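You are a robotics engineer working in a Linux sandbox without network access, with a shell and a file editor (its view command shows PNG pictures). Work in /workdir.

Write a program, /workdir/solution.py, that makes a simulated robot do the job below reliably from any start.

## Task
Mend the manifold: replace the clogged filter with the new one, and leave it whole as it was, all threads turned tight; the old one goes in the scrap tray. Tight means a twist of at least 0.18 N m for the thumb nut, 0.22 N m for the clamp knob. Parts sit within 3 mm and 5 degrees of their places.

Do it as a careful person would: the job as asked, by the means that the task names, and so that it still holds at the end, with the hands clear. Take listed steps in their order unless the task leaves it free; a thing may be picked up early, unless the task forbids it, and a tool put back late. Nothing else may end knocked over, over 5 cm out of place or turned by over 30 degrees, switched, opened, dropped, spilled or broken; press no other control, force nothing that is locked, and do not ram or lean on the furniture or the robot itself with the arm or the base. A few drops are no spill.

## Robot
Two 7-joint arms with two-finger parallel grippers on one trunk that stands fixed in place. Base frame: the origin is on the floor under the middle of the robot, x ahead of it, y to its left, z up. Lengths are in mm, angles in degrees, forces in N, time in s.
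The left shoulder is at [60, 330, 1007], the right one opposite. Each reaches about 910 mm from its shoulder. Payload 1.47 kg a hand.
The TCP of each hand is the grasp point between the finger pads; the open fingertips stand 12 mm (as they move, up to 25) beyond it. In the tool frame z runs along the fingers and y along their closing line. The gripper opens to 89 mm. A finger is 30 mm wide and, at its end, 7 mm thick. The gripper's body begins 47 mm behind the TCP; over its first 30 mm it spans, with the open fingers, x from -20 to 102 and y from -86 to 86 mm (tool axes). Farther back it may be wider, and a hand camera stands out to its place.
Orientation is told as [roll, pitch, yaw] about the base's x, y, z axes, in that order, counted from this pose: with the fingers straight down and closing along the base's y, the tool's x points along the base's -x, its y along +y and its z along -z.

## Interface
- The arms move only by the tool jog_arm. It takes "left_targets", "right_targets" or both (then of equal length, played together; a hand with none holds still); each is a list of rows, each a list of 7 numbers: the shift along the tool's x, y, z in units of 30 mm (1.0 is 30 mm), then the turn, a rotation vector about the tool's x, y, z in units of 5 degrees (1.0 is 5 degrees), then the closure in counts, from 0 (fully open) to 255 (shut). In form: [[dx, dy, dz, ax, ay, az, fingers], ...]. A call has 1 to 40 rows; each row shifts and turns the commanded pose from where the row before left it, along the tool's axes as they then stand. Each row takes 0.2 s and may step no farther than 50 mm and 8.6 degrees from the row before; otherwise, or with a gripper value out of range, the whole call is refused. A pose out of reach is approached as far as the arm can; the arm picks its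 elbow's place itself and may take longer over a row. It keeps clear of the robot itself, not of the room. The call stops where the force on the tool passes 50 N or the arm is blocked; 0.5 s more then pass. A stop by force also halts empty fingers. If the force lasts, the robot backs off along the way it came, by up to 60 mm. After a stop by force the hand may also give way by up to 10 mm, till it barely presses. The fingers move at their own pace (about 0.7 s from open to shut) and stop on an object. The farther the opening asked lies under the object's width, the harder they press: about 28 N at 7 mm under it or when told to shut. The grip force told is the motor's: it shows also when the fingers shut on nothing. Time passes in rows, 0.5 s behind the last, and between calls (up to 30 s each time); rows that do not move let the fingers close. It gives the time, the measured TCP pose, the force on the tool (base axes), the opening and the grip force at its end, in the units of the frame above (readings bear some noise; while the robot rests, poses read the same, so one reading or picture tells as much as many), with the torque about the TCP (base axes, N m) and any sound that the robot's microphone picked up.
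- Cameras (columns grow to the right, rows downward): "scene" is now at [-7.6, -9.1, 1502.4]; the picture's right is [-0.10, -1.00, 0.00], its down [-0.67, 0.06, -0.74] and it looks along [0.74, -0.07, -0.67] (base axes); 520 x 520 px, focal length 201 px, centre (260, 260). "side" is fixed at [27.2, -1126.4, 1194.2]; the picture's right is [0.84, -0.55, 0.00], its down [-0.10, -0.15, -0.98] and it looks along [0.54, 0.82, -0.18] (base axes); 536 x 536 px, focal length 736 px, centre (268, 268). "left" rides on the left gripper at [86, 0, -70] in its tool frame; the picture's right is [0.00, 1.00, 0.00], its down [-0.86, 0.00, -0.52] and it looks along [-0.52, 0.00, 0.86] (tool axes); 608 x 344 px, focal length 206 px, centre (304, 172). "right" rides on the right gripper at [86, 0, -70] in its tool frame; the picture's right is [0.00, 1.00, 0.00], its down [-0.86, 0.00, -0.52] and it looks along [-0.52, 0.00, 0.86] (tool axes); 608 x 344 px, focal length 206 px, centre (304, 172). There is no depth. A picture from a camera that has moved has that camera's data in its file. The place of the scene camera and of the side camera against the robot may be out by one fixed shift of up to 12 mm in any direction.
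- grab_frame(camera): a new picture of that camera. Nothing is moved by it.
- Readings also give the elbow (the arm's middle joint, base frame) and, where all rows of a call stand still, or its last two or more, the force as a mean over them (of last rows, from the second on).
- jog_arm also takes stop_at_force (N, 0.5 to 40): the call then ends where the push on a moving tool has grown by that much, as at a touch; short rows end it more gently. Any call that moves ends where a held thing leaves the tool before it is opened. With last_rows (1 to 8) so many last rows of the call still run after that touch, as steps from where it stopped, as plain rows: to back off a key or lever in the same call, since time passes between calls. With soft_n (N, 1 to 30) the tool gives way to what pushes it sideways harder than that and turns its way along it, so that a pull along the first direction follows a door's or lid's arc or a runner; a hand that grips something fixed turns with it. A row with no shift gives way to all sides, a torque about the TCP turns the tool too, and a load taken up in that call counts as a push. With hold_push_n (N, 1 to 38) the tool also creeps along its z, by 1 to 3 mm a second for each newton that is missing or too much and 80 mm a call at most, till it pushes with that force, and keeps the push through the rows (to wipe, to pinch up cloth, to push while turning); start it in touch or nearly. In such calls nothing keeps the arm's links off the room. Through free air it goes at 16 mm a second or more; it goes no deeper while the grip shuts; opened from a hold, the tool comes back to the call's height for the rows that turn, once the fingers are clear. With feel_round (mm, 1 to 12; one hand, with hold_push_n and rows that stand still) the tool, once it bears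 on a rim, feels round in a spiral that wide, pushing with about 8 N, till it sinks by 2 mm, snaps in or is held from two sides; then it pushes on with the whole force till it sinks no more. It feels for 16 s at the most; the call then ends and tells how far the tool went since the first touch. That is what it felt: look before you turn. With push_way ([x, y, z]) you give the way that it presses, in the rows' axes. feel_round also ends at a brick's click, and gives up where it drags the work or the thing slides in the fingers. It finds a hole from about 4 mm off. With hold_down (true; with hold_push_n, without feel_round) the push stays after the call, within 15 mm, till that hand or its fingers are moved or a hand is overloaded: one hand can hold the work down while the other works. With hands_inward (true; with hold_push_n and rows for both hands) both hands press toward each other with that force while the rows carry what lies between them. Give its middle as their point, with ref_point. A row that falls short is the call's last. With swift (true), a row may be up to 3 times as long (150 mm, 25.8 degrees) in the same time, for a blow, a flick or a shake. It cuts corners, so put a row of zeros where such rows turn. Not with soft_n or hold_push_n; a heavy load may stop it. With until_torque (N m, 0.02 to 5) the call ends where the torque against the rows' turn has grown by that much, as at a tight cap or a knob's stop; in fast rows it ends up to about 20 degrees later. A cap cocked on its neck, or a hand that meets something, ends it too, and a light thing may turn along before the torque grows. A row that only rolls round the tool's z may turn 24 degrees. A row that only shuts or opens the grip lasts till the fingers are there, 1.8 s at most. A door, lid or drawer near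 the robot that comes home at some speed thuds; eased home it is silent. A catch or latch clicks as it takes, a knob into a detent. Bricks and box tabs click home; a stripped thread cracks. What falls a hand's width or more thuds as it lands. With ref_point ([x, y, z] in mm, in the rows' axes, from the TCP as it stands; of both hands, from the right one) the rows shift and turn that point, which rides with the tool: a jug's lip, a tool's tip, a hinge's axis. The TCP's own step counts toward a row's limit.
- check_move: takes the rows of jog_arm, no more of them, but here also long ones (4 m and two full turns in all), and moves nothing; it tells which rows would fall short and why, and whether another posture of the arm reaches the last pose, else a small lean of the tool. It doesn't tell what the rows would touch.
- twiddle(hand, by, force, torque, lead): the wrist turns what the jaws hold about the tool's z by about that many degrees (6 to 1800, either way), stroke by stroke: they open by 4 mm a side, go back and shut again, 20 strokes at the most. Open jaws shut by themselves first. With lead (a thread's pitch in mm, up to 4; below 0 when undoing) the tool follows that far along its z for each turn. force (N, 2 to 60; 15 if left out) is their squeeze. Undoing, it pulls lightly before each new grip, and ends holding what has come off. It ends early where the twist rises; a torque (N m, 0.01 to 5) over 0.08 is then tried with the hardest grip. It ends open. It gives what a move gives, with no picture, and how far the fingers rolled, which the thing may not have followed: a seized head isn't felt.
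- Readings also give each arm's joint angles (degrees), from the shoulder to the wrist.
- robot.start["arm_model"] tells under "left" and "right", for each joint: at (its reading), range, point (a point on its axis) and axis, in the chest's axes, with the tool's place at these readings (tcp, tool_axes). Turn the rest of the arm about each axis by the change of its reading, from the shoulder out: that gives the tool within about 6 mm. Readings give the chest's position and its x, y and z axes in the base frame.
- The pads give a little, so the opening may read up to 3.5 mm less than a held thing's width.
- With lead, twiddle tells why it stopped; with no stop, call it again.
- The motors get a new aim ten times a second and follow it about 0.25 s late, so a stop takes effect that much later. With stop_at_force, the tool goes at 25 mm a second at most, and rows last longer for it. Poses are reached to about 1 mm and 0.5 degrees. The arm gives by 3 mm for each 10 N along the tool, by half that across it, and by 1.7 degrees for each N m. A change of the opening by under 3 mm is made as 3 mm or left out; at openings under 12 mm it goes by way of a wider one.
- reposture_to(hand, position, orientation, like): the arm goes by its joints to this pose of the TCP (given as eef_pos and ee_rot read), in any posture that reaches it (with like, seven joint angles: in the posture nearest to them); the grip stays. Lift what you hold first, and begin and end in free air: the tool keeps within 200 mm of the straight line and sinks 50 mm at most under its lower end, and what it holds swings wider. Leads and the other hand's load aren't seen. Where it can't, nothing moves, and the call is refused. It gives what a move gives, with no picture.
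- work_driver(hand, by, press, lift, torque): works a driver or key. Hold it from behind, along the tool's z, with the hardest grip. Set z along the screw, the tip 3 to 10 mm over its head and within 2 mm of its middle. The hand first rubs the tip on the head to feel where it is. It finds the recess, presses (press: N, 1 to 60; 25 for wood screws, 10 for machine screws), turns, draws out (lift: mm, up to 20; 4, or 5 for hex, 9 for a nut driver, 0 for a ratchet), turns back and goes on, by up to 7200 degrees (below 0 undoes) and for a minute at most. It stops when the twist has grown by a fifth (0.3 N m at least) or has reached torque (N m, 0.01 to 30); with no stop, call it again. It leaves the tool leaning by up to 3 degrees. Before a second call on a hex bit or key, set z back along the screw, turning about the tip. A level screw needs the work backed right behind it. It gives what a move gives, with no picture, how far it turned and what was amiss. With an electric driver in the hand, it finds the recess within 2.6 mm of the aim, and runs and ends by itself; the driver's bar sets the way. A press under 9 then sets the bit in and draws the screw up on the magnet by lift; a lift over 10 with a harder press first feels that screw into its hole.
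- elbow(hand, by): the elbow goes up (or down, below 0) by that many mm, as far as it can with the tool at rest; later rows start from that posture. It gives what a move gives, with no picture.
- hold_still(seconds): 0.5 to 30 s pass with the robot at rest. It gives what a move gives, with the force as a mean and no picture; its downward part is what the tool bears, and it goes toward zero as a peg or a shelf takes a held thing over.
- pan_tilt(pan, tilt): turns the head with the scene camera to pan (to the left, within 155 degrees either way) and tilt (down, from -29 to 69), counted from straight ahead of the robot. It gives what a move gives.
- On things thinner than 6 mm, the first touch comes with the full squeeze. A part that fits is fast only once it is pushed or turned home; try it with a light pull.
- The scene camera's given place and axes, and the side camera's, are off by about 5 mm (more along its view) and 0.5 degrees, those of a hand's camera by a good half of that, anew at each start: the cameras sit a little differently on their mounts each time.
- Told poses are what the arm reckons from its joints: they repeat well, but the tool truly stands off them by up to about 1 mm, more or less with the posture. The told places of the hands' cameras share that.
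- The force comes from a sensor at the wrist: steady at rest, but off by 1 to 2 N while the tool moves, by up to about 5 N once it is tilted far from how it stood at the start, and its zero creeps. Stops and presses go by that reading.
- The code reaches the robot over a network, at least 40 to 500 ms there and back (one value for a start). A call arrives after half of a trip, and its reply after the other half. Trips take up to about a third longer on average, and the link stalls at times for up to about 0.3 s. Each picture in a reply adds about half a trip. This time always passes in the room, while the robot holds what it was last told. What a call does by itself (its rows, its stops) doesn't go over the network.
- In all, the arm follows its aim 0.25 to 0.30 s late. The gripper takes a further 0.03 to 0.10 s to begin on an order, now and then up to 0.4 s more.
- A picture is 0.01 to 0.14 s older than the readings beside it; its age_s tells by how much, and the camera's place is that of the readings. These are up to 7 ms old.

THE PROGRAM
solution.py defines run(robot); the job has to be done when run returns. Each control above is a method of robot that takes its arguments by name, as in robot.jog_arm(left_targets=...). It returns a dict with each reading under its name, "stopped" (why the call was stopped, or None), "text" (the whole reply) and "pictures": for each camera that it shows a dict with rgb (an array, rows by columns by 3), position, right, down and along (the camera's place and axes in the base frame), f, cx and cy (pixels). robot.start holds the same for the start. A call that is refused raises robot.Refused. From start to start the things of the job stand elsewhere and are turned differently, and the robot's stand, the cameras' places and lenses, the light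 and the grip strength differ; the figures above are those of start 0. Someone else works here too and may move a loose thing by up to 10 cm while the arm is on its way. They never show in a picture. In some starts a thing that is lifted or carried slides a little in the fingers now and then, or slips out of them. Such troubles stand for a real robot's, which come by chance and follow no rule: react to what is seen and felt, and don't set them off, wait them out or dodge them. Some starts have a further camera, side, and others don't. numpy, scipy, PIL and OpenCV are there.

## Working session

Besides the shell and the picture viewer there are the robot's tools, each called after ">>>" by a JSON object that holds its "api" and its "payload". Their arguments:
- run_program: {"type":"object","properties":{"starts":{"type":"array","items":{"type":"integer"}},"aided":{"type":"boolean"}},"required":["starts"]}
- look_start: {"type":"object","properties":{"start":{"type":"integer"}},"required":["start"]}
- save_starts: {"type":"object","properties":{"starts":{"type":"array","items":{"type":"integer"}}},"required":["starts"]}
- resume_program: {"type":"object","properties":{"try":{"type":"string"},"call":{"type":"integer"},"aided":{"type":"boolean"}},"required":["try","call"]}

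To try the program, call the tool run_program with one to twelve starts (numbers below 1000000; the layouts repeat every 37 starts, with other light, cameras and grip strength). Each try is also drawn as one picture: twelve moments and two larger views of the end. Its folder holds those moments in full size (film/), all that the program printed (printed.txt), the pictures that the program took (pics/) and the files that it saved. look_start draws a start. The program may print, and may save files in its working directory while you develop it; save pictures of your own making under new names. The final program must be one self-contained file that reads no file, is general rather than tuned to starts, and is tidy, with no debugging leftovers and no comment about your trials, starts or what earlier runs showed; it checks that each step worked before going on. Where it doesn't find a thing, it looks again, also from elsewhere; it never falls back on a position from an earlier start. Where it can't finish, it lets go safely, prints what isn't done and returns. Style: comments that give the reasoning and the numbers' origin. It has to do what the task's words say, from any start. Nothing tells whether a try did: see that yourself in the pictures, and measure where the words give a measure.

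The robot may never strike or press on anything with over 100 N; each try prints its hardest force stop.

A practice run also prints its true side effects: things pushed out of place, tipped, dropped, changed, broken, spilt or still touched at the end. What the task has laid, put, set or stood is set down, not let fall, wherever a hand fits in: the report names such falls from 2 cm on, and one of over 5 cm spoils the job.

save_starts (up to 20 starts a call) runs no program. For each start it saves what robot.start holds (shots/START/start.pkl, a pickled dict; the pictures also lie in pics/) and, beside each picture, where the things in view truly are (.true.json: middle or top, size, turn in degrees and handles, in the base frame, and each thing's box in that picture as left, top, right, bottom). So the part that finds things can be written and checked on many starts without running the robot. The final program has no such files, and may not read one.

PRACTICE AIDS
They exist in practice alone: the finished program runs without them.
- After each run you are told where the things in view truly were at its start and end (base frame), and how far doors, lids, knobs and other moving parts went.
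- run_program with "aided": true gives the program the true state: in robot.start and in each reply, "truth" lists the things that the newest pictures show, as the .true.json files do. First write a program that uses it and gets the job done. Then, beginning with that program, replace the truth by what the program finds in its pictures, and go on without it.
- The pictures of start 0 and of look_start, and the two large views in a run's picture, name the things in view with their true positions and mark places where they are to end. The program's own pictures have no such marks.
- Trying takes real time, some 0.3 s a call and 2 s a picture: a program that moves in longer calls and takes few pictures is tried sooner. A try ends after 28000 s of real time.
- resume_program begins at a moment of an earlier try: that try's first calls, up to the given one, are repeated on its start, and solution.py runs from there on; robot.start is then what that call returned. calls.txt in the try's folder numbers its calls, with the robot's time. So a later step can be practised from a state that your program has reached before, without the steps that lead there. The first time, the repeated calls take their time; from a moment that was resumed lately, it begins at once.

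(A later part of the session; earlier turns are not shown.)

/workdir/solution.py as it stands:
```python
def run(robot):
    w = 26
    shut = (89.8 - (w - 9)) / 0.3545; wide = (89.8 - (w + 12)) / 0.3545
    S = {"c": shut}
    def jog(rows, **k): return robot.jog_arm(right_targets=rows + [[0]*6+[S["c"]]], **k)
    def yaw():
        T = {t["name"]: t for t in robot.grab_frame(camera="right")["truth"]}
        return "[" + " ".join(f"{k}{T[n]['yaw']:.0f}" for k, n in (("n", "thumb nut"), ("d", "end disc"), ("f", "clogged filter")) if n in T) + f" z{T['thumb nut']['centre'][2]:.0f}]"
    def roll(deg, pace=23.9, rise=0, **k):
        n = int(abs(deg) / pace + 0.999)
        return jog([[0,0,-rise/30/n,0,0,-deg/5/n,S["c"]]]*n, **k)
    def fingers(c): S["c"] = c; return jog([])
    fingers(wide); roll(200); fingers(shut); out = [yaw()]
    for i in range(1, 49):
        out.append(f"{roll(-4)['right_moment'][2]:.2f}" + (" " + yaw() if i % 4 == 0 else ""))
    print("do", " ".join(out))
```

```bash
cd /workdir; for d in runs/02[1-9]_* runs/03*_* runs/04*_* ; do n=$(wc -c < $d/printed.txt); if [ $n -gt 60 ] && [ $n -lt 5000 ]; then echo "== $d"; head -c 1100 $d/printed.txt; fi; done; ls runs/050_start30
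```

```text
== runs/021_start31
thumb nut [-90.0] -0.04/25.2 -0.04/25.2 -0.06/25.2 [-88.0] -0.06/25.2 -0.07/25.2 -0.06/25.2 [-82.0] -0.05/25.2 -0.06/25.2 -0.06/25.2 [-76.0] -0.05/25.2 -0.06/25.2 -0.06/25.2 [-70.0] -0.05/25.2 -0.05/25.2 -0.06/25.2 [-64.0] -0.06/25.2 -0.05/25.2 -0.04/25.2 [-58.0] -0.05/25.2 -0.04/25.2 -0.04/25.2 [-52.0] -0.04/25.2 -0.04/25.2 -0.04/25.2 [-46.0] -0.04/25.2 -0.03/25.2 -0.05/25.2 [-40.0] -0.04/25.2 -0.04/25.2 -0.03/25.2 [-34.0]
== runs/022_start31
thumb nut [-121.0] -0.09/25.2 -0.13/25.2 -0.11/25.2 [-120.0] -0.20/25.2 -0.19/25.2 -0.19/25.6 [-118.0] -0.19/25.6 -0.16/25.6 -0.18/25.6 [-116.0] -0.15/25.9 -0.14/25.9 -0.15/25.9 [-114.0] -0.14/25.9 -0.12/25.9 -0.12/25.9 [-112.0] -0.13/25.9 -0.08/25.9 -0.11/25.6 [-111.0] -0.05/25.6 -0.05/25.6 -0.08/25.2 [-111.0] -0.10/25.2 -0.11/25.2 -0.16/25.2 [-109.0] -0.16/25.2 -0.17/25.6 -0.11/25.6 [-107.0] -0.14/25.6 -0.14/25.6 -0.09/25.6 [-104.0]
== runs/023_start30
thumb nut [-33.0] -0.11/25.2 -0.18/25.2 -0.23/25.2 [-32.0] -0.19/25.2 -0.12/25.2 -0.14/25.2 [-26.0] -0.17/25.2 -0.11/25.2 -0.12/25.2 [-20.0] -0.10/25.2 -0.07/25.2 -0.06/25.2 [-14.0] -0.07/25.2 -0.04/25.2 -0.05/25.2 [-8.0] -0.03/25.2 -0.03/25.2 -0.02/25.2 [-2.0] -0.02/25.2 -0.02/25.2 -0.02/25.2 [4.0] -0.02/25.2 -0.01/25.2 -0.02/25.2 [10.0] -0.01/25.2 0.00/25.2 -0.01/25.2 [17.0] -0.02/25.2 -0.02/25.2 -0.01/25.2 [23.0]
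== runs/024_start31
thumb nut [-90 z859 854 d-90.0] -0.05 [-81 z859 854 d-90.0] -0.03 [-69 z859 854 d-89.0] -0.03 [-57 z859 854 d-89.0] -0.04 [-45 z859 854 d-88.0] -0.04 [-33 z859 854 d-88.0] -0.01 [-21 z859 854 d-88.0] 0.00 [-9 z859 854 d-88.0] 0.01 [3 z860 854 d-88.0] 0.02 [15 z860 854 d-88.0] 0.00 [27 z860 854 d-88.0] 0.02 [39 z860 854 d-88.0] 0.01 [51 z860 854 d-88.0] 0.02 [63 z860 854 d-88.0] 0.02 [75 z860 854 d-88.0] -0.03 [87 z860 854 d-88.0] 0.03 [99 z860 854 d-88.0] 0.02 [111 z860 854 d-88.0] 0.00 [123 z860 854 d-88.0] -0.02 [135 z860 854 d-88.0] 0.01 [147 z860 854 d-88.0]
== runs/025_start31
thumb nut [-121 z859 854 d-113.0] -0.19 [-121 z859 854 d-113.0] -0.13 [-120 z859 854 d-112.0] -0.14 [-120 z859 854 d-112.0] -0.10 [-119 z859 854 d-111.0] -0.08 [-119 z859 854 d-111.0] -0.21 [-118 z859 854 d-110.0] -0.09 [-117 z859 854 d-110.0] -0.01 [-117 z859 854 d-109.0] -0.21 [-116 z859 854 d-109.0] -0.12 [-116 z859 854 d-108.0] -0.18 [-115 z859 854 d-108.0] -0.19 [-114 z859 854 d-107.0] -0.02 [-114 z859 854 d-107.0] -0.21 [-113 z859 854 d-106.0] -0.12 [-112 z859 854 d-106.0] -0.06 [-112 z859 854 d-105.0] -0.21 [-111 z859 854 d-105.0] -0.10 [-111 z859 854 d-104.0] -0.10 [-110 z859 854 d-104.0] -0.09 [-109 z859 854 d-103.0]
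== runs/026_start30
thumb nut [-33 z859 854 d-75.0] -0.11 [-25 z859 854 d-75.0] -0.03 [-13 z859 854 d-75.0] 0.01 [-1 z859 854 d-75.0] 0.03 [12 z859 854 d-75.0] 0.03 [23 z860 854 d-75.0] 0.01 [36 z860 854 d-75.0] 0.03 [47 z860 854 d-75.0] 0.03 [59 z860 854 d-75.0] 0.01 [72 z860 854 d-75.0] 0.02 [84 z860 854 d-75.0] 0.00 [95 z860 854 d-75.0] -0.01 [107 z860 854 d-75.0] -0.01 [120 z860 854 d-75.0] 0.01 [131 z860 854 d-75.0] -0.01 [144 z860 854 d-75.0] -0.01 [155 z860 854 d-75.0] -0.02 [168 z860 854 d-75.0] -0.02 [179 z860 854 d-75.0] -0.02 [-168 z860 854 d-75.0] 0.00 [-156 z860 855 d-75.0]
== runs/027_start31
thumb nut [-90 d-90.0] 0.07/25.6 0.09/25.6 [-96 d-91.0] 0.10/25.6 0.06/25.6 [-102 d-92.0] 0.13/25.6 0.17/25.6 [-108 d-94.0] 0.11/25.6 0.23/25.6 [-114 d-95.0] 0.12/25.6 0.14/25.6 [-120 d-97.0] 0.22/25.6 0.16/25.6 [-123 d-98.0] 0.14/25.6 0.15/25.9 [-125 d-100.0] 0.13/25.9 0.14/25.9 [-126 d-101.0] 0.11/25.9 0.07/25.6 [-126 d-101.0] 0.08/25.6 0.07/25.2 [-127 d-101.0] 0.14/25.2 0.15/25.2 [-128 d-102.0] 0.19/25.6 0.15/25.6 [-129 d-104.0] 0.14/25.6 0.20/25.9 [-131 d-105.0] 0.12/25.9 0.13/25.9 [-132 d-106.0] 0.13/25.9 0.10/25.6 [-132 d-106.0]
== runs/028_start31
clamp knob [-90 d-90.0] 0.18/38.2 0.14/37.4 [-96 d-90.0] 0.21/37.4 0.19/37.4 [-101 d-90.0] 0.29/38.2 0.30/38.2 [-107 d-90.0] 0.32/38.2 0.48/38.2 [-113 d-90.0]
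== runs/029_start31
thumb nut [-90 d-90.0] [102 d-89.0] stop True [-75 d-90.0] 0.06/25.9 0.07/25.6 [-80 d-91.0] 0.06/25.6 0.05/25.6 [-80 d-91.0] 0.08/25.2 0.09/25.2 [-83 d-92.0] 0.08/25.2 0.11/25.2 [-89 d-93.0] 0.10/25.2 0.15/25.2 [-94 d-94.0] 0.08/25.2 0.10/25.2 [-100 d-96.0] 0.15/25.2 0.14/25.2 [-105 d-97.0] 0.14/25.2 0.09/25.2 [-110 d-98.0]
== runs/030_start30
thumb nut [-33 d-75.0] [140 d-75.0] stop True [-14 d-75.0] 0.06/25.2 0.15/25.2 [-19 d-75.0] 0.14/25.2 0.14/25.2 [-24 d-75.0] 0.17/25.2 0.23/25.2 [-29 d-75.0] 0.22/25.2 0.25/25.2 [-33 d-75.0] 0.25/25.6 0.26/25.6 [-34 d-75.0] 0.24/26.0 0.16/26.0 [-35 d-75.0] 0.13/26.0 0.12/26.0 [-35 d-75.0] 0.09/25.6 0.02/25.6 [-35 d-75.0]
== runs/031_start30
[172 z865 d-90.0] [82 z860 d-90.0] stop True [-170 z859 d-90.0] 0.09 0.07 0.07 0.09 [178 z859 d-92.0] 0.08 0.10 0.08 0.13 [166 z859 d-94.0]
== runs/032_start30
31.6 [n-33 d-75 f7]
0.22 [n-33 d-75 f7] 0.15 [n-33 d-75 f7] 0.27 [n-33 d-75 f7] [n-33 d-75 f7] 0.23 0.17 0.15 [n-33 d-75 f7] 0.11 -0.01 0.15 [n-34 d-75 f7] 0.23 0.27 0.26 [n-36 d-75 f7] 0.29 0.20 0.23 [n-37 d-75 f7] 0.18 0.17 0.08 [n-37 d-75 f7]
== runs/035_start30
[n-33 d-75 f7] 0.25 0.14 0.26[n-33 d-75 f7] -0.46 -0.46 -0.42[n-28 d-70 f7] | nut -0.02 -0.09 -0.15
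[n-27 d-70 f7] 0.29 0.25 0.11[n-27 d-70 f7] -0.40 -0.33 -0.35[n-19 d-62 f7] | nut -0.04 -0.07 -0.07
[n-16 d-62 f7] 0.34 0.28 0.21[n-17 d-63 f7] -0.29 -0.26 -0.23[n-9 d-55 f7] | nut -0.02 -0.03 -0.01
[n0 d-55 f7] 0.17 0.21 0.23[n-8 d-63 f7] -0.19 -0.18 -0.06[n0 d-55 f7] | nut -0.03 -0.02 -0.01
[n9 d-55 f7] 0.01 0.02 0.02[n9 d-64 f7] -0.02 -0.02 0.01[n9 d-54 f7] | nut -0.01 0.00 -0.02
[n17 d-54 f7] 0.01 0.01 0.01[n17 d-62 f7] 0.01 0.01 0.01[n17 d-54 f7] | nut 0.02 0.00 0.00
== runs/036_start31
Traceback (most recent call last):
  File "solution.py", line 26, in run
    shot()
    ~~~~^^
  File "solution.py", line 24, in shot
    out.append((T["thumb nut"]["yaw"], T["thumb nut"]["centre"][2], T.get("end disc", {}).get("yaw"), r["pictures"]["right"], r["right_eef_pos"]))
                                                                                                                              ~^^^^^^^^^^^^^^^^^
KeyError: 'right_eef_pos'
== runs/037_start30
Traceback (most recent call last):
  File "solution.py", line 26, in run
    shot()
    ~~~~^^
  File "solution.py", line 24, in shot
    out.append((T["thumb nut"]["yaw"], T["thumb nut"]["centre"][2], T.get("end disc", {}).get("yaw"), r["pictures"]["right"], r["right_eef_pos"]))
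                                                                                                                              ~^^^^^^^^^^^^^^^^^
KeyError: 'right_eef_pos'
== runs/038_start30
Traceback (most recent call last):
  File "solution.py", line 26, in run
    shot()
    ~~~~^^
  File "solution.py", line 24, in shot
    out.append((T["thumb nut"]["yaw"], T["thumb nut"]["centre"][2], T.get("end disc", {}).get("yaw"), r["pictures"]["right"], r["right_eef_pos"]))
                                                                                                                              ~^^^^^^^^^^^^^^^^^
KeyError: 'right_eef_pos'
== runs/039_start31
(-90.0, 859.0, -90.0) -0.02 -0.03 (-62.0, 859.0, -89.0) -0.03 0.00 (-33.0, 859.0, -88.0) 0.01 0.04 (-3.0, 860.0, -87.0) 0.04 0.04 (27.0, 860.0, -87.0) 0.04 0.04 (57.0, 860.0, -87.0) 0.02 0.04 (86.0, 860.0, -87.0) 0.00 0.04 (116.0, 860.0, -87.0) == runs/040_start30
(-33.0, 859.0, -75.0) -0.07 0.00 (-6.0, 859.0, -75.0) 0.01 0.04 (24.0, 860.0, -75.0) 0.03 0.01 (54.0, 860.0, -75.0) 0.02 0.02 (84.0, 860.0, -75.0) 0.04 0.02 (114.0, 860.0, -75.0) 0.04 0.02 (144.0, 860.0, -75.0) 0.03 0.02 (174.0, 860.0, -75.0) == runs/041_start30
(-67.0, 859.0, None) -0.09 0.01 (-38.0, 859.0, None) 0.00 -0.02 (-8.0, 859.0, None) 0.00 0.00 (21.0, 860.0, None) 0.01 0.01 (52.0, 860.0, None) 0.02 0.01 (81.0, 860.0, None) 0.01 0.01 (112.0, 860.0, None) 0.00 0.00 (142.0, 860.0, None) == runs/042_start30
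disc+15 [n-15 d-60 f7] 0.10 0.11 0.13 0.20 0.26 0.26 [n-31 d-60 f7]
disc-22 [n-17 d-97 f7] 0.10 0.15 0.17 0.18 0.18 0.26 [n-33 d-98 f7]
off [n-5 d-98 f7] [[639.0, -100.0, 871.0]]
re-engaged [n47 d-98 f7] 0.13 0.09 0.16 0.20 0.22 0.28 [n31 d-98 f7]
== runs/043_start30
Stopped: the right arm fell short of a pose.
Not done: x.
t 812.3 calls 428 views 0 cpu 0
== runs/044_start30
filter 49.6 0.04/[-0.1  1.  -0.4] 0.04/[-0.2  1.  -0.5] 0.03/[-0.1  1.  -0.4]
gripped [n-15 d-74 f7] 0.11 0.12 0.11 0.14 0.23 0.22 [n-30 d-74 f7]
filter 49.6 -0.02/[ 0.   1.5 -0.9] -0.04/[ 0.1  1.5 -0.8] -0.05/[ 0.3  1.5 -1.1]
turned [n-36 d-61 f22] 0.26 0.30 0.29 0.27 0.25 0.15 [n-38 d-61 f22]
filter 50.0 0.03/[ 0.1  1.3 -0.7] 0.03/[ 0.2  1.4 -0.7] 0.02/[ 0.4  1.4 -0.7]
shifted [n-14 d-61 f21] 0.10 0.07 0.10 0.13 0.14 0.18 [n-25 d-61 f21]
t 986.6 calls 522 views 0 cpu 1
== runs/045_start30
nut -6 0.08 0.04 0.05 0.04 0.04 [n-96 d-91 f-90 f-11]
nut -15 0.10 0.01 0.00 0.00 0.00 [n-101 d-92 f-91 f-11]
disc [n-101 d-92 f-91 f-11] 0.22 0.31 0.33[n-103 d-94 f-92 f-11] -0.15 -0.21 -0.26[n-101 d-92 f-91 f-11]
nut 21 -0.03 -0.01 -0.01 -0.01 -0.01 [n-81 d-91 f-90 f-11]
disc [n-80 d-91 f-91 f-11] 0.43 0.38 0.31[n-82 d-93 f-93 f-11] -0.24 -0.23 -0.15[n-81 d-91 f-91 f-11]
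nut 30 -0.04 -0.02 -0.02 -0.02 -0.01 [n-51 d-90 f-91 f-11]
disc [n-51 d-90 f-91 f-11] 0.29 0.33 0.30[n-57 d-96 f-96 f-11] -0.17 -0.15 -0.09[n-56 d-95 f-95 f-11]
nut 30 -0.02 -0.01 -0.01 -0.01 0.00 [n-26 d-94 f-95 f-11]
disc [n-26 d-94 f-95 f-11] 0.17 0.16 0.20[n-35 d-103 f-103 f-11] -0.18 -0.17 -0.16[n-30 d-98 f-98 f-11]
nut 20 0.00 0.01 0.01 0.02 0.01 [n-10 d-97 f-98 f-11]
disc [n-10 d-97 f-98 f-11] 0.05 0.07 0.08[n-15 d-106 f-106 f-11] -0.07 -0.04 -0.04[n-8 d-98 f-98 f-11]
== runs/046_start30
0.2 [n114 d-75 f7] [n-29 d-75 f7] ['fingers rolled: 129.0', 'stopped: the twist at the wrist rose to the torque asked for'] the twist at the wrist rose to the torque asked for
0.3 [n120 d-75 f7] [n-39 d-75 f7] ['fingers rolled: 158.0', 'stopped: the twist at the wrist rose to the torque asked for'] the twist at the wrist rose to the torque asked for
0.6 [n-16 d-75 f7] [n-39 d-75 f7] ['fingers rolled: 300.0'] None
== runs/047_start30
[-67] -0.23 -0.19 -0.14 -0.14[-57] -0.11 -0.12 -0.06 -0.07[-45] -0.02 0.00 -0.01 0.00[-33] -0.02 -0.01 -0.01 0.01[-21]
[-21] 0.00 0.02 0.00 0.02[-33] 0.01 0.01 0.02 0.06[-45] 0.10 0.09 0.13 0.14[-57] 0.19 0.18 0.18 0.15[-68]
== runs/048_start30
[-33] -0.02 -0.08 -0.09 -0.07[-26] -0.05 -0.06 -0.05 -0.05[-14] -0.03 -0.04 -0.02 -0.03[-1] -0.03 -0.03 -0.03 -0.01[11]
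[11] -0.01 -0.02 -0.02 0.01[-1] 0.00 0.00 0.02 0.02[-13] 0.03 0.03 0.05 0.07[-24] 0.09 0.10 0.07 0.17[-32]
== runs/049_start30
[-80] -0.06 -0.05 -0.06 -0.03[-68] -0.04 -0.04 -0.05 -0.04[-56] -0.04 -0.04 -0.03 -0.03[-44] -0.04 -0.02 -0.03 -0.03[-32]
[-32] 0.02 0.04 0.05 0.04[-44] 0.05 0.04 0.05 0.06[-56] 0.06 0.06 0.08 0.07[-68] 0.10 0.10 0.15 0.16[-79]
calls.txt
film
film.png
pics
printed.txt
solution.py
trace.txt
views.pkl
```

```bash
cd /workdir && ls dev src && cat dev/build.sh && wc -l src/*.py && grep -n "PROOFS" -n src/*.py
```

```text
dev:
build.sh
c.png
c1.py
c2.py
c3.py
c4.py
c5.py
c6.py
c7.py
cal1.py
cal2.py
cal3.py
crop.py
drop.py
e1.py
e2.py
ed.py
exp_lib.py
exp_t2.py
exp_t3.py
exp_thread.py
fit.py
held.py
hook.py
inject.py
lib0.py
lv.py
m.png
mkresume.py
mont.py
mv.py
nut.py
nut2.py
off.py
prof.py
sheet.py
sol.py
st.py
sv.py
t.py
t1.py
t2.py
t3.py
t4.py
t_exam.py
t_fit.py
t_like.py
t_meas.py
t_notice.py
t_parts.py
t_rematch.py
t_slide.py
t_survey.py
tab.py
tl.sh
tr.sh
tw.py
tw2.py
verify.py
zz.py

src:
a_head.py
b_vision.py
c_hand.py
d_bench.py
e_scout.py
f_job.py
#!/bin/bash
cd /workdir
cat src/*.py > dev/sol.py
if [ "$1" = final ]; then cp dev/sol.py solution.py; else cat dev/sol.py dev/hook.py $1 > solution.py; fi
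python3 -c "exec(open('solution.py').read())" && wc -l dev/sol.py
  148 src/a_head.py
  308 src/b_vision.py
  290 src/c_hand.py
  186 src/d_bench.py
  238 src/e_scout.py
  426 src/f_job.py
 1596 total
src/f_job.py:11:PROOFS = ((2, 0.14), (8, 0.07), (20, 0.0))
src/f_job.py:210:                       for count, margin in PROOFS):
```

```bash
cd /workdir && cat src/f_job.py
```

```text
# ---------------------------------------------------------------------------------------
# The job

STROKE = 270            # one stroke of the wrist ...
ADVANCE = 0.75          # ... moves a part this far: the threads are right-handed, 1 mm a turn
# What proves a thread tight, as (so many readings, so far over the twist asked for). The wrist
# reads to 0.03 N m and the seat's friction takes up to 0.1, hence the first, wide margin. On
# the small nut the fingers slip at about 0.3 N m; then many lower readings have to do.
PROOFS = ((2, 0.14), (8, 0.07), (20, 0.0))
CARRY = 40              # parts travel just above the tray's rim, where a slip does little harm
# Rings of sideways offsets to try when a part catches on the post. The bores have 0.4 mm of
# play and the post's ends are chamfered, so rings 0.8 mm apart leave no gaps.
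SEARCH = [[np.zeros(3)]] * 2 + [[0.8 * n * heading(angle) for angle in np.arange(0, 360, 60 / n)]
                                for n in (1, 2, 3)]


class Job(Scout):
    """Takes the parts and puts them."""

    def __init__(self, robot):
        super().__init__(robot)
        self.missed = []                # grasps that have failed on the present part
        self.seen_when_taken = None

    # Which grips suit a purpose

    def suits_post(self, part, hand, lean):
        """Threads need an upright tool, and so do flat parts, which have no wall to lean on."""
        steepest = LEANS[-1] if part.height > 30 else 0
        return (hand is self.main and -1 < lean < steepest + 1 and hand.can_lift(
            part, self.bench.on_post(part.seat).foot, lean, ROD_TOP + 10 - part.seat))

    def suits_tray(self, part, hand, lean):
        return -1 < lean < LEANS[-1] + 1 and hand.can_lift(part, self.bench.tray, lean, 110)

    # Taking

    def best_grasp(self, part, suits, opening):
        """The best way to take a loose part, as (hand, bearing, lean)."""
        place, best, least = self.bench.loose[part], None, np.inf
        for hand, lean, bearing in product(self.hands, range(LEAST_LEAN, MOST_LEAN, 10), BEARINGS):
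            grasp = hand.grasping(part, place, bearing, lean)
            axis = place.axis @ attitude(grasp.yaw, lean)
            # The fingers must close across the part's axis, to within 15 degrees.
            if abs(axis[1]) > 0.26 or not (hand.reaches(grasp) and hand.reaches(raised(grasp, 50))):
                continue
            tilt, lean_to_put = way_to_put(part, upright_at(axis))
            # In order of weight: room for the fingers, getting the part upright, a grip that
            # need not be changed, one that has not failed yet, and an easy posture.
            cost = (3 * tilt + 120 * (not suits(part, hand, upright_at(axis)))
                    + 80 * sum(other is hand and sweep(grasp, pose) < 50 for other, pose in self.missed)
                    + (lean ** 2 + lean_to_put ** 2) / 60 + abs(bearing - 180) / 30
                    + apart(hand.shoulder, grasp.p) / 200)
            if cost < least:
                room = self.bench.working_room(hand, grasp, opening, part)
                cost += 25 * max(6 - room, 0) + max(15 - room, 0)
            if cost < least:
                best, least = (hand, bearing, lean), cost
        if best is None:
            raise Trouble(f"the {part.name} is out of reach")
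        return best

    def measure(self, hand, part, bearing, lean):
        """The exact place of a part that stands on the bench, or None if it does not.

        A picture tells precisely where a part is across the view, but less so along it. So
        take two from close by, a quarter turn apart, and trust each where it is good."""
        last = self.bench.loose[part]
        sideways = sorted(BEARINGS, key=lambda other: abs(abs(other - bearing) - 90))[:8]
        views, weights, weighted = [], np.zeros((2, 2)), np.zeros(2)
        for bearings, leans in ((sideways, LEANS), ([bearing], [lean])):
            view = self.view_of([hand], last.foot + part.height * UP, 36 + abs(lean) / 2, bearings, leans)
            if view:
                likeness, place = match(view, part, last, 8)
                if likeness < SEEN:
                    return None
                views.insert(0, view)
                across = unit(np.cross(UP, last.foot - view.eye))[:2]
                weight = np.outer(across, across) + 0.05 * np.eye(2)
                weights, weighted = weights + weight, weighted + weight @ place.foot[:2]
        if not views:
            return last
        # A knob that has tipped toward the camera looks much like one that stands.
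        _, place = fit(views, part, middle(part, last), 8, last.foot[2])
        if stands(place):
            place = Place(np.append(np.linalg.solve(weights, weighted), last.foot[2]), UP)
        self.bench.note(part, place)
        return place if stands(place) else None

    def pick(self, part, suits):
        """Take a loose part, with a grip that suits if there is one; gives the hand, or None."""
        bench, place, opening = self.bench, self.bench.loose[part], 2 * part.radius + 20
        hand, bearing, lean = self.best_grasp(part, suits, opening)
        grasp, stood = hand.grasping(part, place, bearing, lean), bench.is_stood(part)
        self.missed.append((hand, grasp))
        still_free = bench.watch(hand, grasp, opening, part)
        hand.open_to(opening)
        place = self.measure(hand, part, bearing, lean) if stood else place
        if place is None or not still_free():
            return None
        grasp = hand.grasping(part, place, bearing, lean)
        above = bench.clear_above(hand, hand.above(grasp, 8 + (part.bite if stood else 2 * part.radius)), 6)
        self.travel(hand, above)
        if hand.go(raised(grasp, 5), pace=3, touch=6):
            # A fallen part's height is known to 3 mm only, so feel for what it lies on.
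            if not hand.go(raised(grasp, 0 if stood else -3), pace=0.8, touch=3):
                hand.go(raised(hand.pose, fingertip(2 * part.radius) - fingertip(opening) + 0.5))
                place = place._replace(foot=place.foot + (hand.p[2] - grasp.p[2]) * UP)
            if hand.grip(part, place):
                self.missed.pop()
                return self.lift(hand)
        hand.open_to(opening)
        hand.go(above)
        return None

    def take_off(self, part, suits):
        """Take the top part off the post; gives the hand, or None."""
        hand, place = self.main, self.bench.place_of(part)
        leans = [lean for lean in LEANS if self.suits_post(part, hand, lean)]
        if not leans:
            raise Trouble("the manifold is out of reach")
        lean = min(leans, key=lambda lean: not suits(part, hand, lean))
        grasp = hand.grasping(part, place, 180 - STROKE / 2 * hand.side * (part in TIGHT), lean)
        above = hand.above(grasp, self.rise_over_post(part, lean))
        self.travel(hand, above)
        hand.open_to(2 * part.radius + 14)
        if (hand.go(raised(grasp, 2), pace=4, touch=6) and hand.go(grasp)
                and (self.unscrew(hand, part) if part in TIGHT else hand.grip(part, place))):
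            return self.lift(hand)
        hand.open_to(2 * part.radius + 14)
        hand.go(above)
        return None

    def rise_over_post(self, part, lean):
        """From the grasp of a part on the post to 8 mm above everything there."""
        return max(ROD_TOP - self.bench.stack[part] - part.height, 0) + part.bite + 8 + lean / 3

    def lift(self, hand):
        """Raise the part that has just been gripped off the bench, or off the post."""
        part, place = hand.held.part, hand.held_place()
        self.bench.forget(part)
        self.seen_when_taken = self.seen_in_hand(hand.look())
        threaded = apart(middle(part, place), self.bench.post) < part.radius + 5
        rise = self.bench.level + (ROD_TOP + 12 if threaded else CARRY) - lowest(part, place)
        if not hand.go(hand.above(hand.pose, max(rise, 15)), pace=5, touch=15):
            raise Mishap(f"the {part.name} is caught")
        self.check_grip(hand)
        return hand

    def seen_in_hand(self, view):
        """How far above its reckoned place the held part shows; not a number if it does not."""
        part, place = view.hand.held.part, view.hand.held_place()
        likeness, seen = match(view, part, place, 6 + 0.7 * part.bite, place.axis[None])
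        return (seen.foot - place.foot) @ place.axis if likeness > 0.3 else np.nan

    def check_grip(self, hand):
        """Look whether the part has slid down in the fingers, and allow for that."""
        view = self.look(hand)
        slide = self.seen_in_hand(view) - self.seen_when_taken
        if abs(slide) > 1.5:            # two pictures of an unmoved part agree to about 1 mm
            hand.held = hand.held._replace(foot=hand.held.foot + slide * attitude(0, hand.held.lean)[2])
        return view

    # Threads

    def comes_up(self, hand, unloaded):
        """Pull lightly at the held part; True if it follows, else the pull is let off again."""
        low = hand.pose._replace(p=np.append(hand.pose.p[:2], hand.p[2]))
        # The arm gives 3 mm to 10 N, so a part on its thread holds 4 mm back with about 10 N.
        hand.go(raised(low, 4), bound=True)
        if hand.p[2] - low.p[2] > 2 and unloaded - hand.force[2] < 3:
            return True
        hand.go(low, bound=True)
        return False

    def unscrew(self, hand, part):
        """Undo a thread stroke by stroke; True with the part free in the hand."""
        start, first = hand.pose, self.bench.stack[part]
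        for stroke in range(int(3 * THREAD / ADVANCE)):
            height = max(min(first + ADVANCE * stroke, landing(part) + 1), first)
            hand.go(raised(start, height - first))
            unloaded = hand.force[2]
            if not hand.grip(part, self.bench.on_post(height)):
                return False
            hand.roll(STROKE, ADVANCE)
            if height > landing(part) - 2 and self.comes_up(hand, unloaded):
                return True
            hand.open_to(2 * part.radius + 12)
            hand.roll(-STROKE)
        raise Trouble(f"the {part.name} does not come off its thread")

    def screw_tight(self, hand, part):
        """Run the held part down its thread and tighten it; False if the thread does not take."""
        first, unloaded, zero = hand.pose.yaw, hand.force[2], hand.twist
        twists, small_steps = [0], 0
        for stroke in range(int(2 * THREAD / ADVANCE)):
            sunk = min(ADVANCE * (stroke + 1), THREAD)
            # The first strokes press 1 mm (3 N) ahead so that the thread takes. The last go at
            # 40 degrees a second, and so overrun a stop by 10 degrees, or about 0.07 N m.
            sink, pace = ADVANCE + (stroke < 2), 23.9 if sunk < THREAD - 1 else 8
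            while (left := hand.pose.yaw - first + STROKE) > 1 and len(twists) < 200:
                if small_steps:
                    free = hand.roll(-min(left, 3 if twists[-1] < 0.2 else 1.5))
                else:
                    free = hand.roll(-left, -sink * left / STROKE, pace, until_torque=0.1)
                twists.append(hand.twist - zero)
                if any(sum(twist > TIGHT[part] + margin for twist in twists) >= count
                       for count, margin in PROOFS):
                    return True
                small_steps = 3 if not free or twists[-1] > 0.06 else max(small_steps - 1, 0)
            if stroke == 1 and self.comes_up(hand, unloaded):
                return False
            hand.open_to(2 * part.radius + 12)
            hand.roll(first - hand.pose.yaw)
            place = self.bench.on_post(landing(part) - sunk)
            hand.go(hand.grasping(part, place, 180, 0)._replace(yaw=first))
            unloaded, zero = hand.force[2], hand.twist
            if not hand.grip(part, place):
                raise Dropped(hand, part, place)
        raise Trouble(f"the {part.name} does not come tight")

    # Putting

    def carry(self, hand, goal):
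        """Carry the held part to the goal. It has to be high only next to the post, so on
        its way to or from there it passes a low point just clear of the manifold."""
        post = self.bench.post
        for near, far in ((hand.pose, goal), (goal, hand.pose)):
            if apart(near.p, post) < 40 and apart(far.p, post) > 140:
                spot = post + min(apart(far.p, post), 160) * unit((far.p - post) * [1, 1, 0])
                low = raised(hand.touching_down(spot, near.yaw, near.lean), CARRY)
                if hand.reaches(low):
                    self.travel(hand, self.bench.clear_above(hand, low, 10))
        self.travel(hand, goal)

    def pose_to_put(self, hand, spot, lean, yaw):
        """The pose, nearest to this yaw, in which the held part has room to come down on the
        spot; None if that is out of reach."""
        yaws = sorted((hand.yaw_for(spot, bearing) for bearing in BEARINGS), key=lambda other: abs(other - yaw))
        poses = (hand.touching_down(spot, other, lean) for other in yaws)
        return max((pose for pose in poses if hand.reaches(pose) and hand.reaches(raised(pose, 60))),
                   key=lambda pose: min(self.bench.working_room(hand, pose, hand.opening + 20, None), 15),
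                   default=None)

    def free_spot(self, hand, suits):
        """Where and in which pose to put the held part, so that a grip that suits can take it."""
        part = hand.held.part
        tilt, lean = way_to_put(part, hand.held.lean)
        # A part that takes another turn to stand is laid near the shoulder and in line with
        # it, where the wrist can lean farthest.
        pull = 3 if tilt else 0.5

        def cost(spots):
            failed_at = sum(apart(spots, grasp.p) < 60 for _, grasp in self.missed)
            return apart(spots, hand.p) + pull * apart(spots, hand.shoulder) + 150 * failed_at

        for spot in self.bench.free_spots(part, cost):
            if hand.can_lift(part, spot, lean, 60) and any(
                    other.can_lift(part, spot, way, 120) and suits(part, other, way)
                    for other, way in product(self.hands, LEANS)):
                pose = self.pose_to_put(hand, spot, lean, hand.yaw_for(spot, 180) if tilt else hand.pose.yaw)
                if pose:
                    return spot, pose
        raise Trouble(f"there is no room to put the {part.name} down")

    def set_down(self, hand, spot):
        """Let the held part down on the spot; True if it touched within 7 mm of that level."""
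        start, pose = hand.pose, hand.touching_down(spot, hand.pose.yaw, hand.pose.lean)
        if (hand.go(raised(pose, 7), pace=5, touch=6)
                and not hand.go(raised(pose, -7), pace=0.8, touch=3)):
            self.leave(hand, hand.held.part, hand.held_place())
            return True
        hand.go(start, pace=10)
        self.check_grip(hand)
        return False

    def leave(self, hand, part, place):
        """Open the fingers and rise from a part that was last held at this place."""
        self.bench.presume(part, place)
        hand.let_go(part, part.bite + 25)

    def release(self, hand):
        """Let the held part straight down onto whatever is under it, and leave it there."""
        hand.take_stock()
        height = lowest(hand.held.part, hand.held_place()) - self.bench.level
        hand.go(raised(hand.pose, -height - 15), pace=2, touch=4, bound=True)
        self.leave(hand, hand.held.part, hand.held_place())

    def park(self, hand, suits):
        """Put the held part on the bench; True if it is then seen standing there."""
        part = hand.held.part
        for _ in range(4):
            spot, pose = self.free_spot(hand, suits)
            still_free = self.bench.watch(hand, pose, hand.opening + 20, None)
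            self.carry(hand, self.bench.clear_above(hand, raised(pose, CARRY), 10))
            self.check_grip(hand)
            if still_free() and self.bench.gap(spot[None]) > part.radius + 10 and self.set_down(hand, spot):
                return part in self.look(hand).shows
        raise Mishap(f"could not stand the {part.name} on the bench")

    def put_in_tray(self, hand):
        """Stand the held part in the tray, after looking whether that has been moved."""
        bench, part, height = self.bench, hand.held.part, CARRY + 3
        for _ in range(5):
            pose = self.pose_to_put(hand, bench.tray, hand.held.lean, hand.pose.yaw)
            if pose is None:
                return False
            self.carry(hand, hand.above(pose, height))
            xs, ys = (np.arange(-240, 240, 3.0) + c for c in bench.tray[:2])
            tray = find_tray([self.check_grip(hand)], xs, ys, bench.level)
            if tray is None:
                height += 60            # look again from higher up
                continue
            moved, bench.tray, height = apart(tray, bench.tray), tray, CARRY + 3
            # The tray leaves the fingers 25 mm to spare each way.
            if moved < 15 and self.set_down(hand, np.append(hand.held_place().foot[:2], tray[2])):
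                return self.find(self.look(hand), part) and bench.in_tray(part)
        return False

    def thread_on(self, hand, yaw):
        """Feel the held part down the post; True once it is seated, or screwed tight."""
        bench, part, height, starts = self.bench, hand.held.part, ROD_TOP + 3, 0
        for offsets in SEARCH:
            self.check_grip(hand)
            for offset in offsets:
                hand.go(hand.carrying(bench.on_post(height).foot + offset, yaw))
                hand.go(hand.carrying(bench.on_post(landing(part) - 6).foot + offset, yaw),
                        pace=1.0 if height - landing(part) < 60 else 1.5, touch=5, bound=True)
                height = hand.held_place().foot[2] - bench.level
                if height < landing(part) + 2:
                    if part not in TIGHT or self.screw_tight(hand, part):
                        return True
                    if (starts := starts + 1) == 3:
                        # Only one end of the nut takes the thread, so it must be upside down.
                        if is_ring(part):
                            hand.hold(part, turned_over(part, hand.held_place()))
                        return False
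                height += 2.5
                hand.go(raised(hand.pose, 2.5), bound=True)
        return False

    def put_on_post(self, hand):
        """Bring the held part onto the post; True if it is then seen on its seat."""
        bench, part = self.bench, hand.held.part
        yaw = hand.yaw_for(bench.post, 180 + STROKE / 2 * hand.side * (part in TIGHT))
        # A tall part can slide far in the fingers, so it passes higher over the post's tip.
        self.carry(hand, hand.above(hand.carrying(bench.on_post(ROD_TOP + 15).foot, yaw), 12 * is_tall(part)))
        if not self.thread_on(hand, yaw):
            self.lift(hand)
            return False
        bench.stack[part] = part.seat
        hand.let_go(part, self.rise_over_post(part, hand.pose.lean))
        likeness, place = match(self.look(hand), part, bench.place_of(part), 12, UP[None])
        if likeness < FAINT or place.foot[2] > bench.level + part.seat + 3:
            self.locate(part)
        return bench.stack.get(part) == part.seat

    # The whole

    def bring(self, part, suits, put):
        """Take a part from wherever it is and put it; without put, stand it on the bench.
        Taken askew, or with a grip that does not suit, it is stood up and taken anew."""
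        bench, lost, self.missed = self.bench, False, []
        for _ in range(12):
            try:
                for hand in self.hands:
                    if hand.held:       # left over from a move that went wrong
                        self.release(hand)
                if not lost and part in bench.loose:
                    lost = not self.sight(part)
                if lost:
                    self.locate(part, trusting=len(self.missed) < 2)
                    if put == self.put_in_tray and bench.in_tray(part):
                        return
                lost, exact = True, part in bench.stack or bench.is_stood(part)
                hand = self.take_off(part, suits) if part in bench.stack else self.pick(part, suits)
                if hand and put and exact and suits(part, hand, hand.held.lean) and put(hand):
                    return
                if hand and hand.held and self.park(hand, suits):
                    if not put:
                        return
                    lost = False
            except Dropped as dropped:
                print(f"Note: {dropped}.")
                self.leave(dropped.hand, part, dropped.place)
            except Mishap as mishap:
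                print(f"Note: {mishap}.")
                lost = True
        raise Trouble(f"could not handle the {part.name}")

    def steps(self):
        """The job's steps in their order, as (words, method, arguments)."""
        return [("find the things on the bench", self.survey, ()),
                *((f"take off the {part.name}", self.bring, (part, self.suits_post, None))
                  for part in COVERS),
                ("put the clogged filter in the scrap tray", self.bring,
                 (OLD_FILTER, self.suits_tray, self.put_in_tray)),
                *((f"fit the {part.name}", self.bring, (part, self.suits_post, self.put_on_post))
                  for part in (NEW_FILTER, *COVERS[::-1]))]

    def withdraw(self, hand):
        """Put down whatever the hand still holds, and draw it clear of the bench."""
        if self.bench:
            if hand.held:
                self.release(hand)
            self.send_home(hand)


def run(robot):
    job = Job(robot)
    steps = job.steps()
    try:
        while steps:
            _, method, arguments = steps[0]
            method(*arguments)
            steps.pop(0)
    except (Trouble, robot.Refused) as trouble:
        print(f"Stopped: {trouble}.")
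        print("Not done: " + "; ".join(words for words, _, _ in steps) + ".")
    for hand in job.hands:
        try:
            job.withdraw(hand)
        except (Trouble, robot.Refused) as trouble:
            print(f"The {hand.name} hand is not drawn back: {trouble}.")
```

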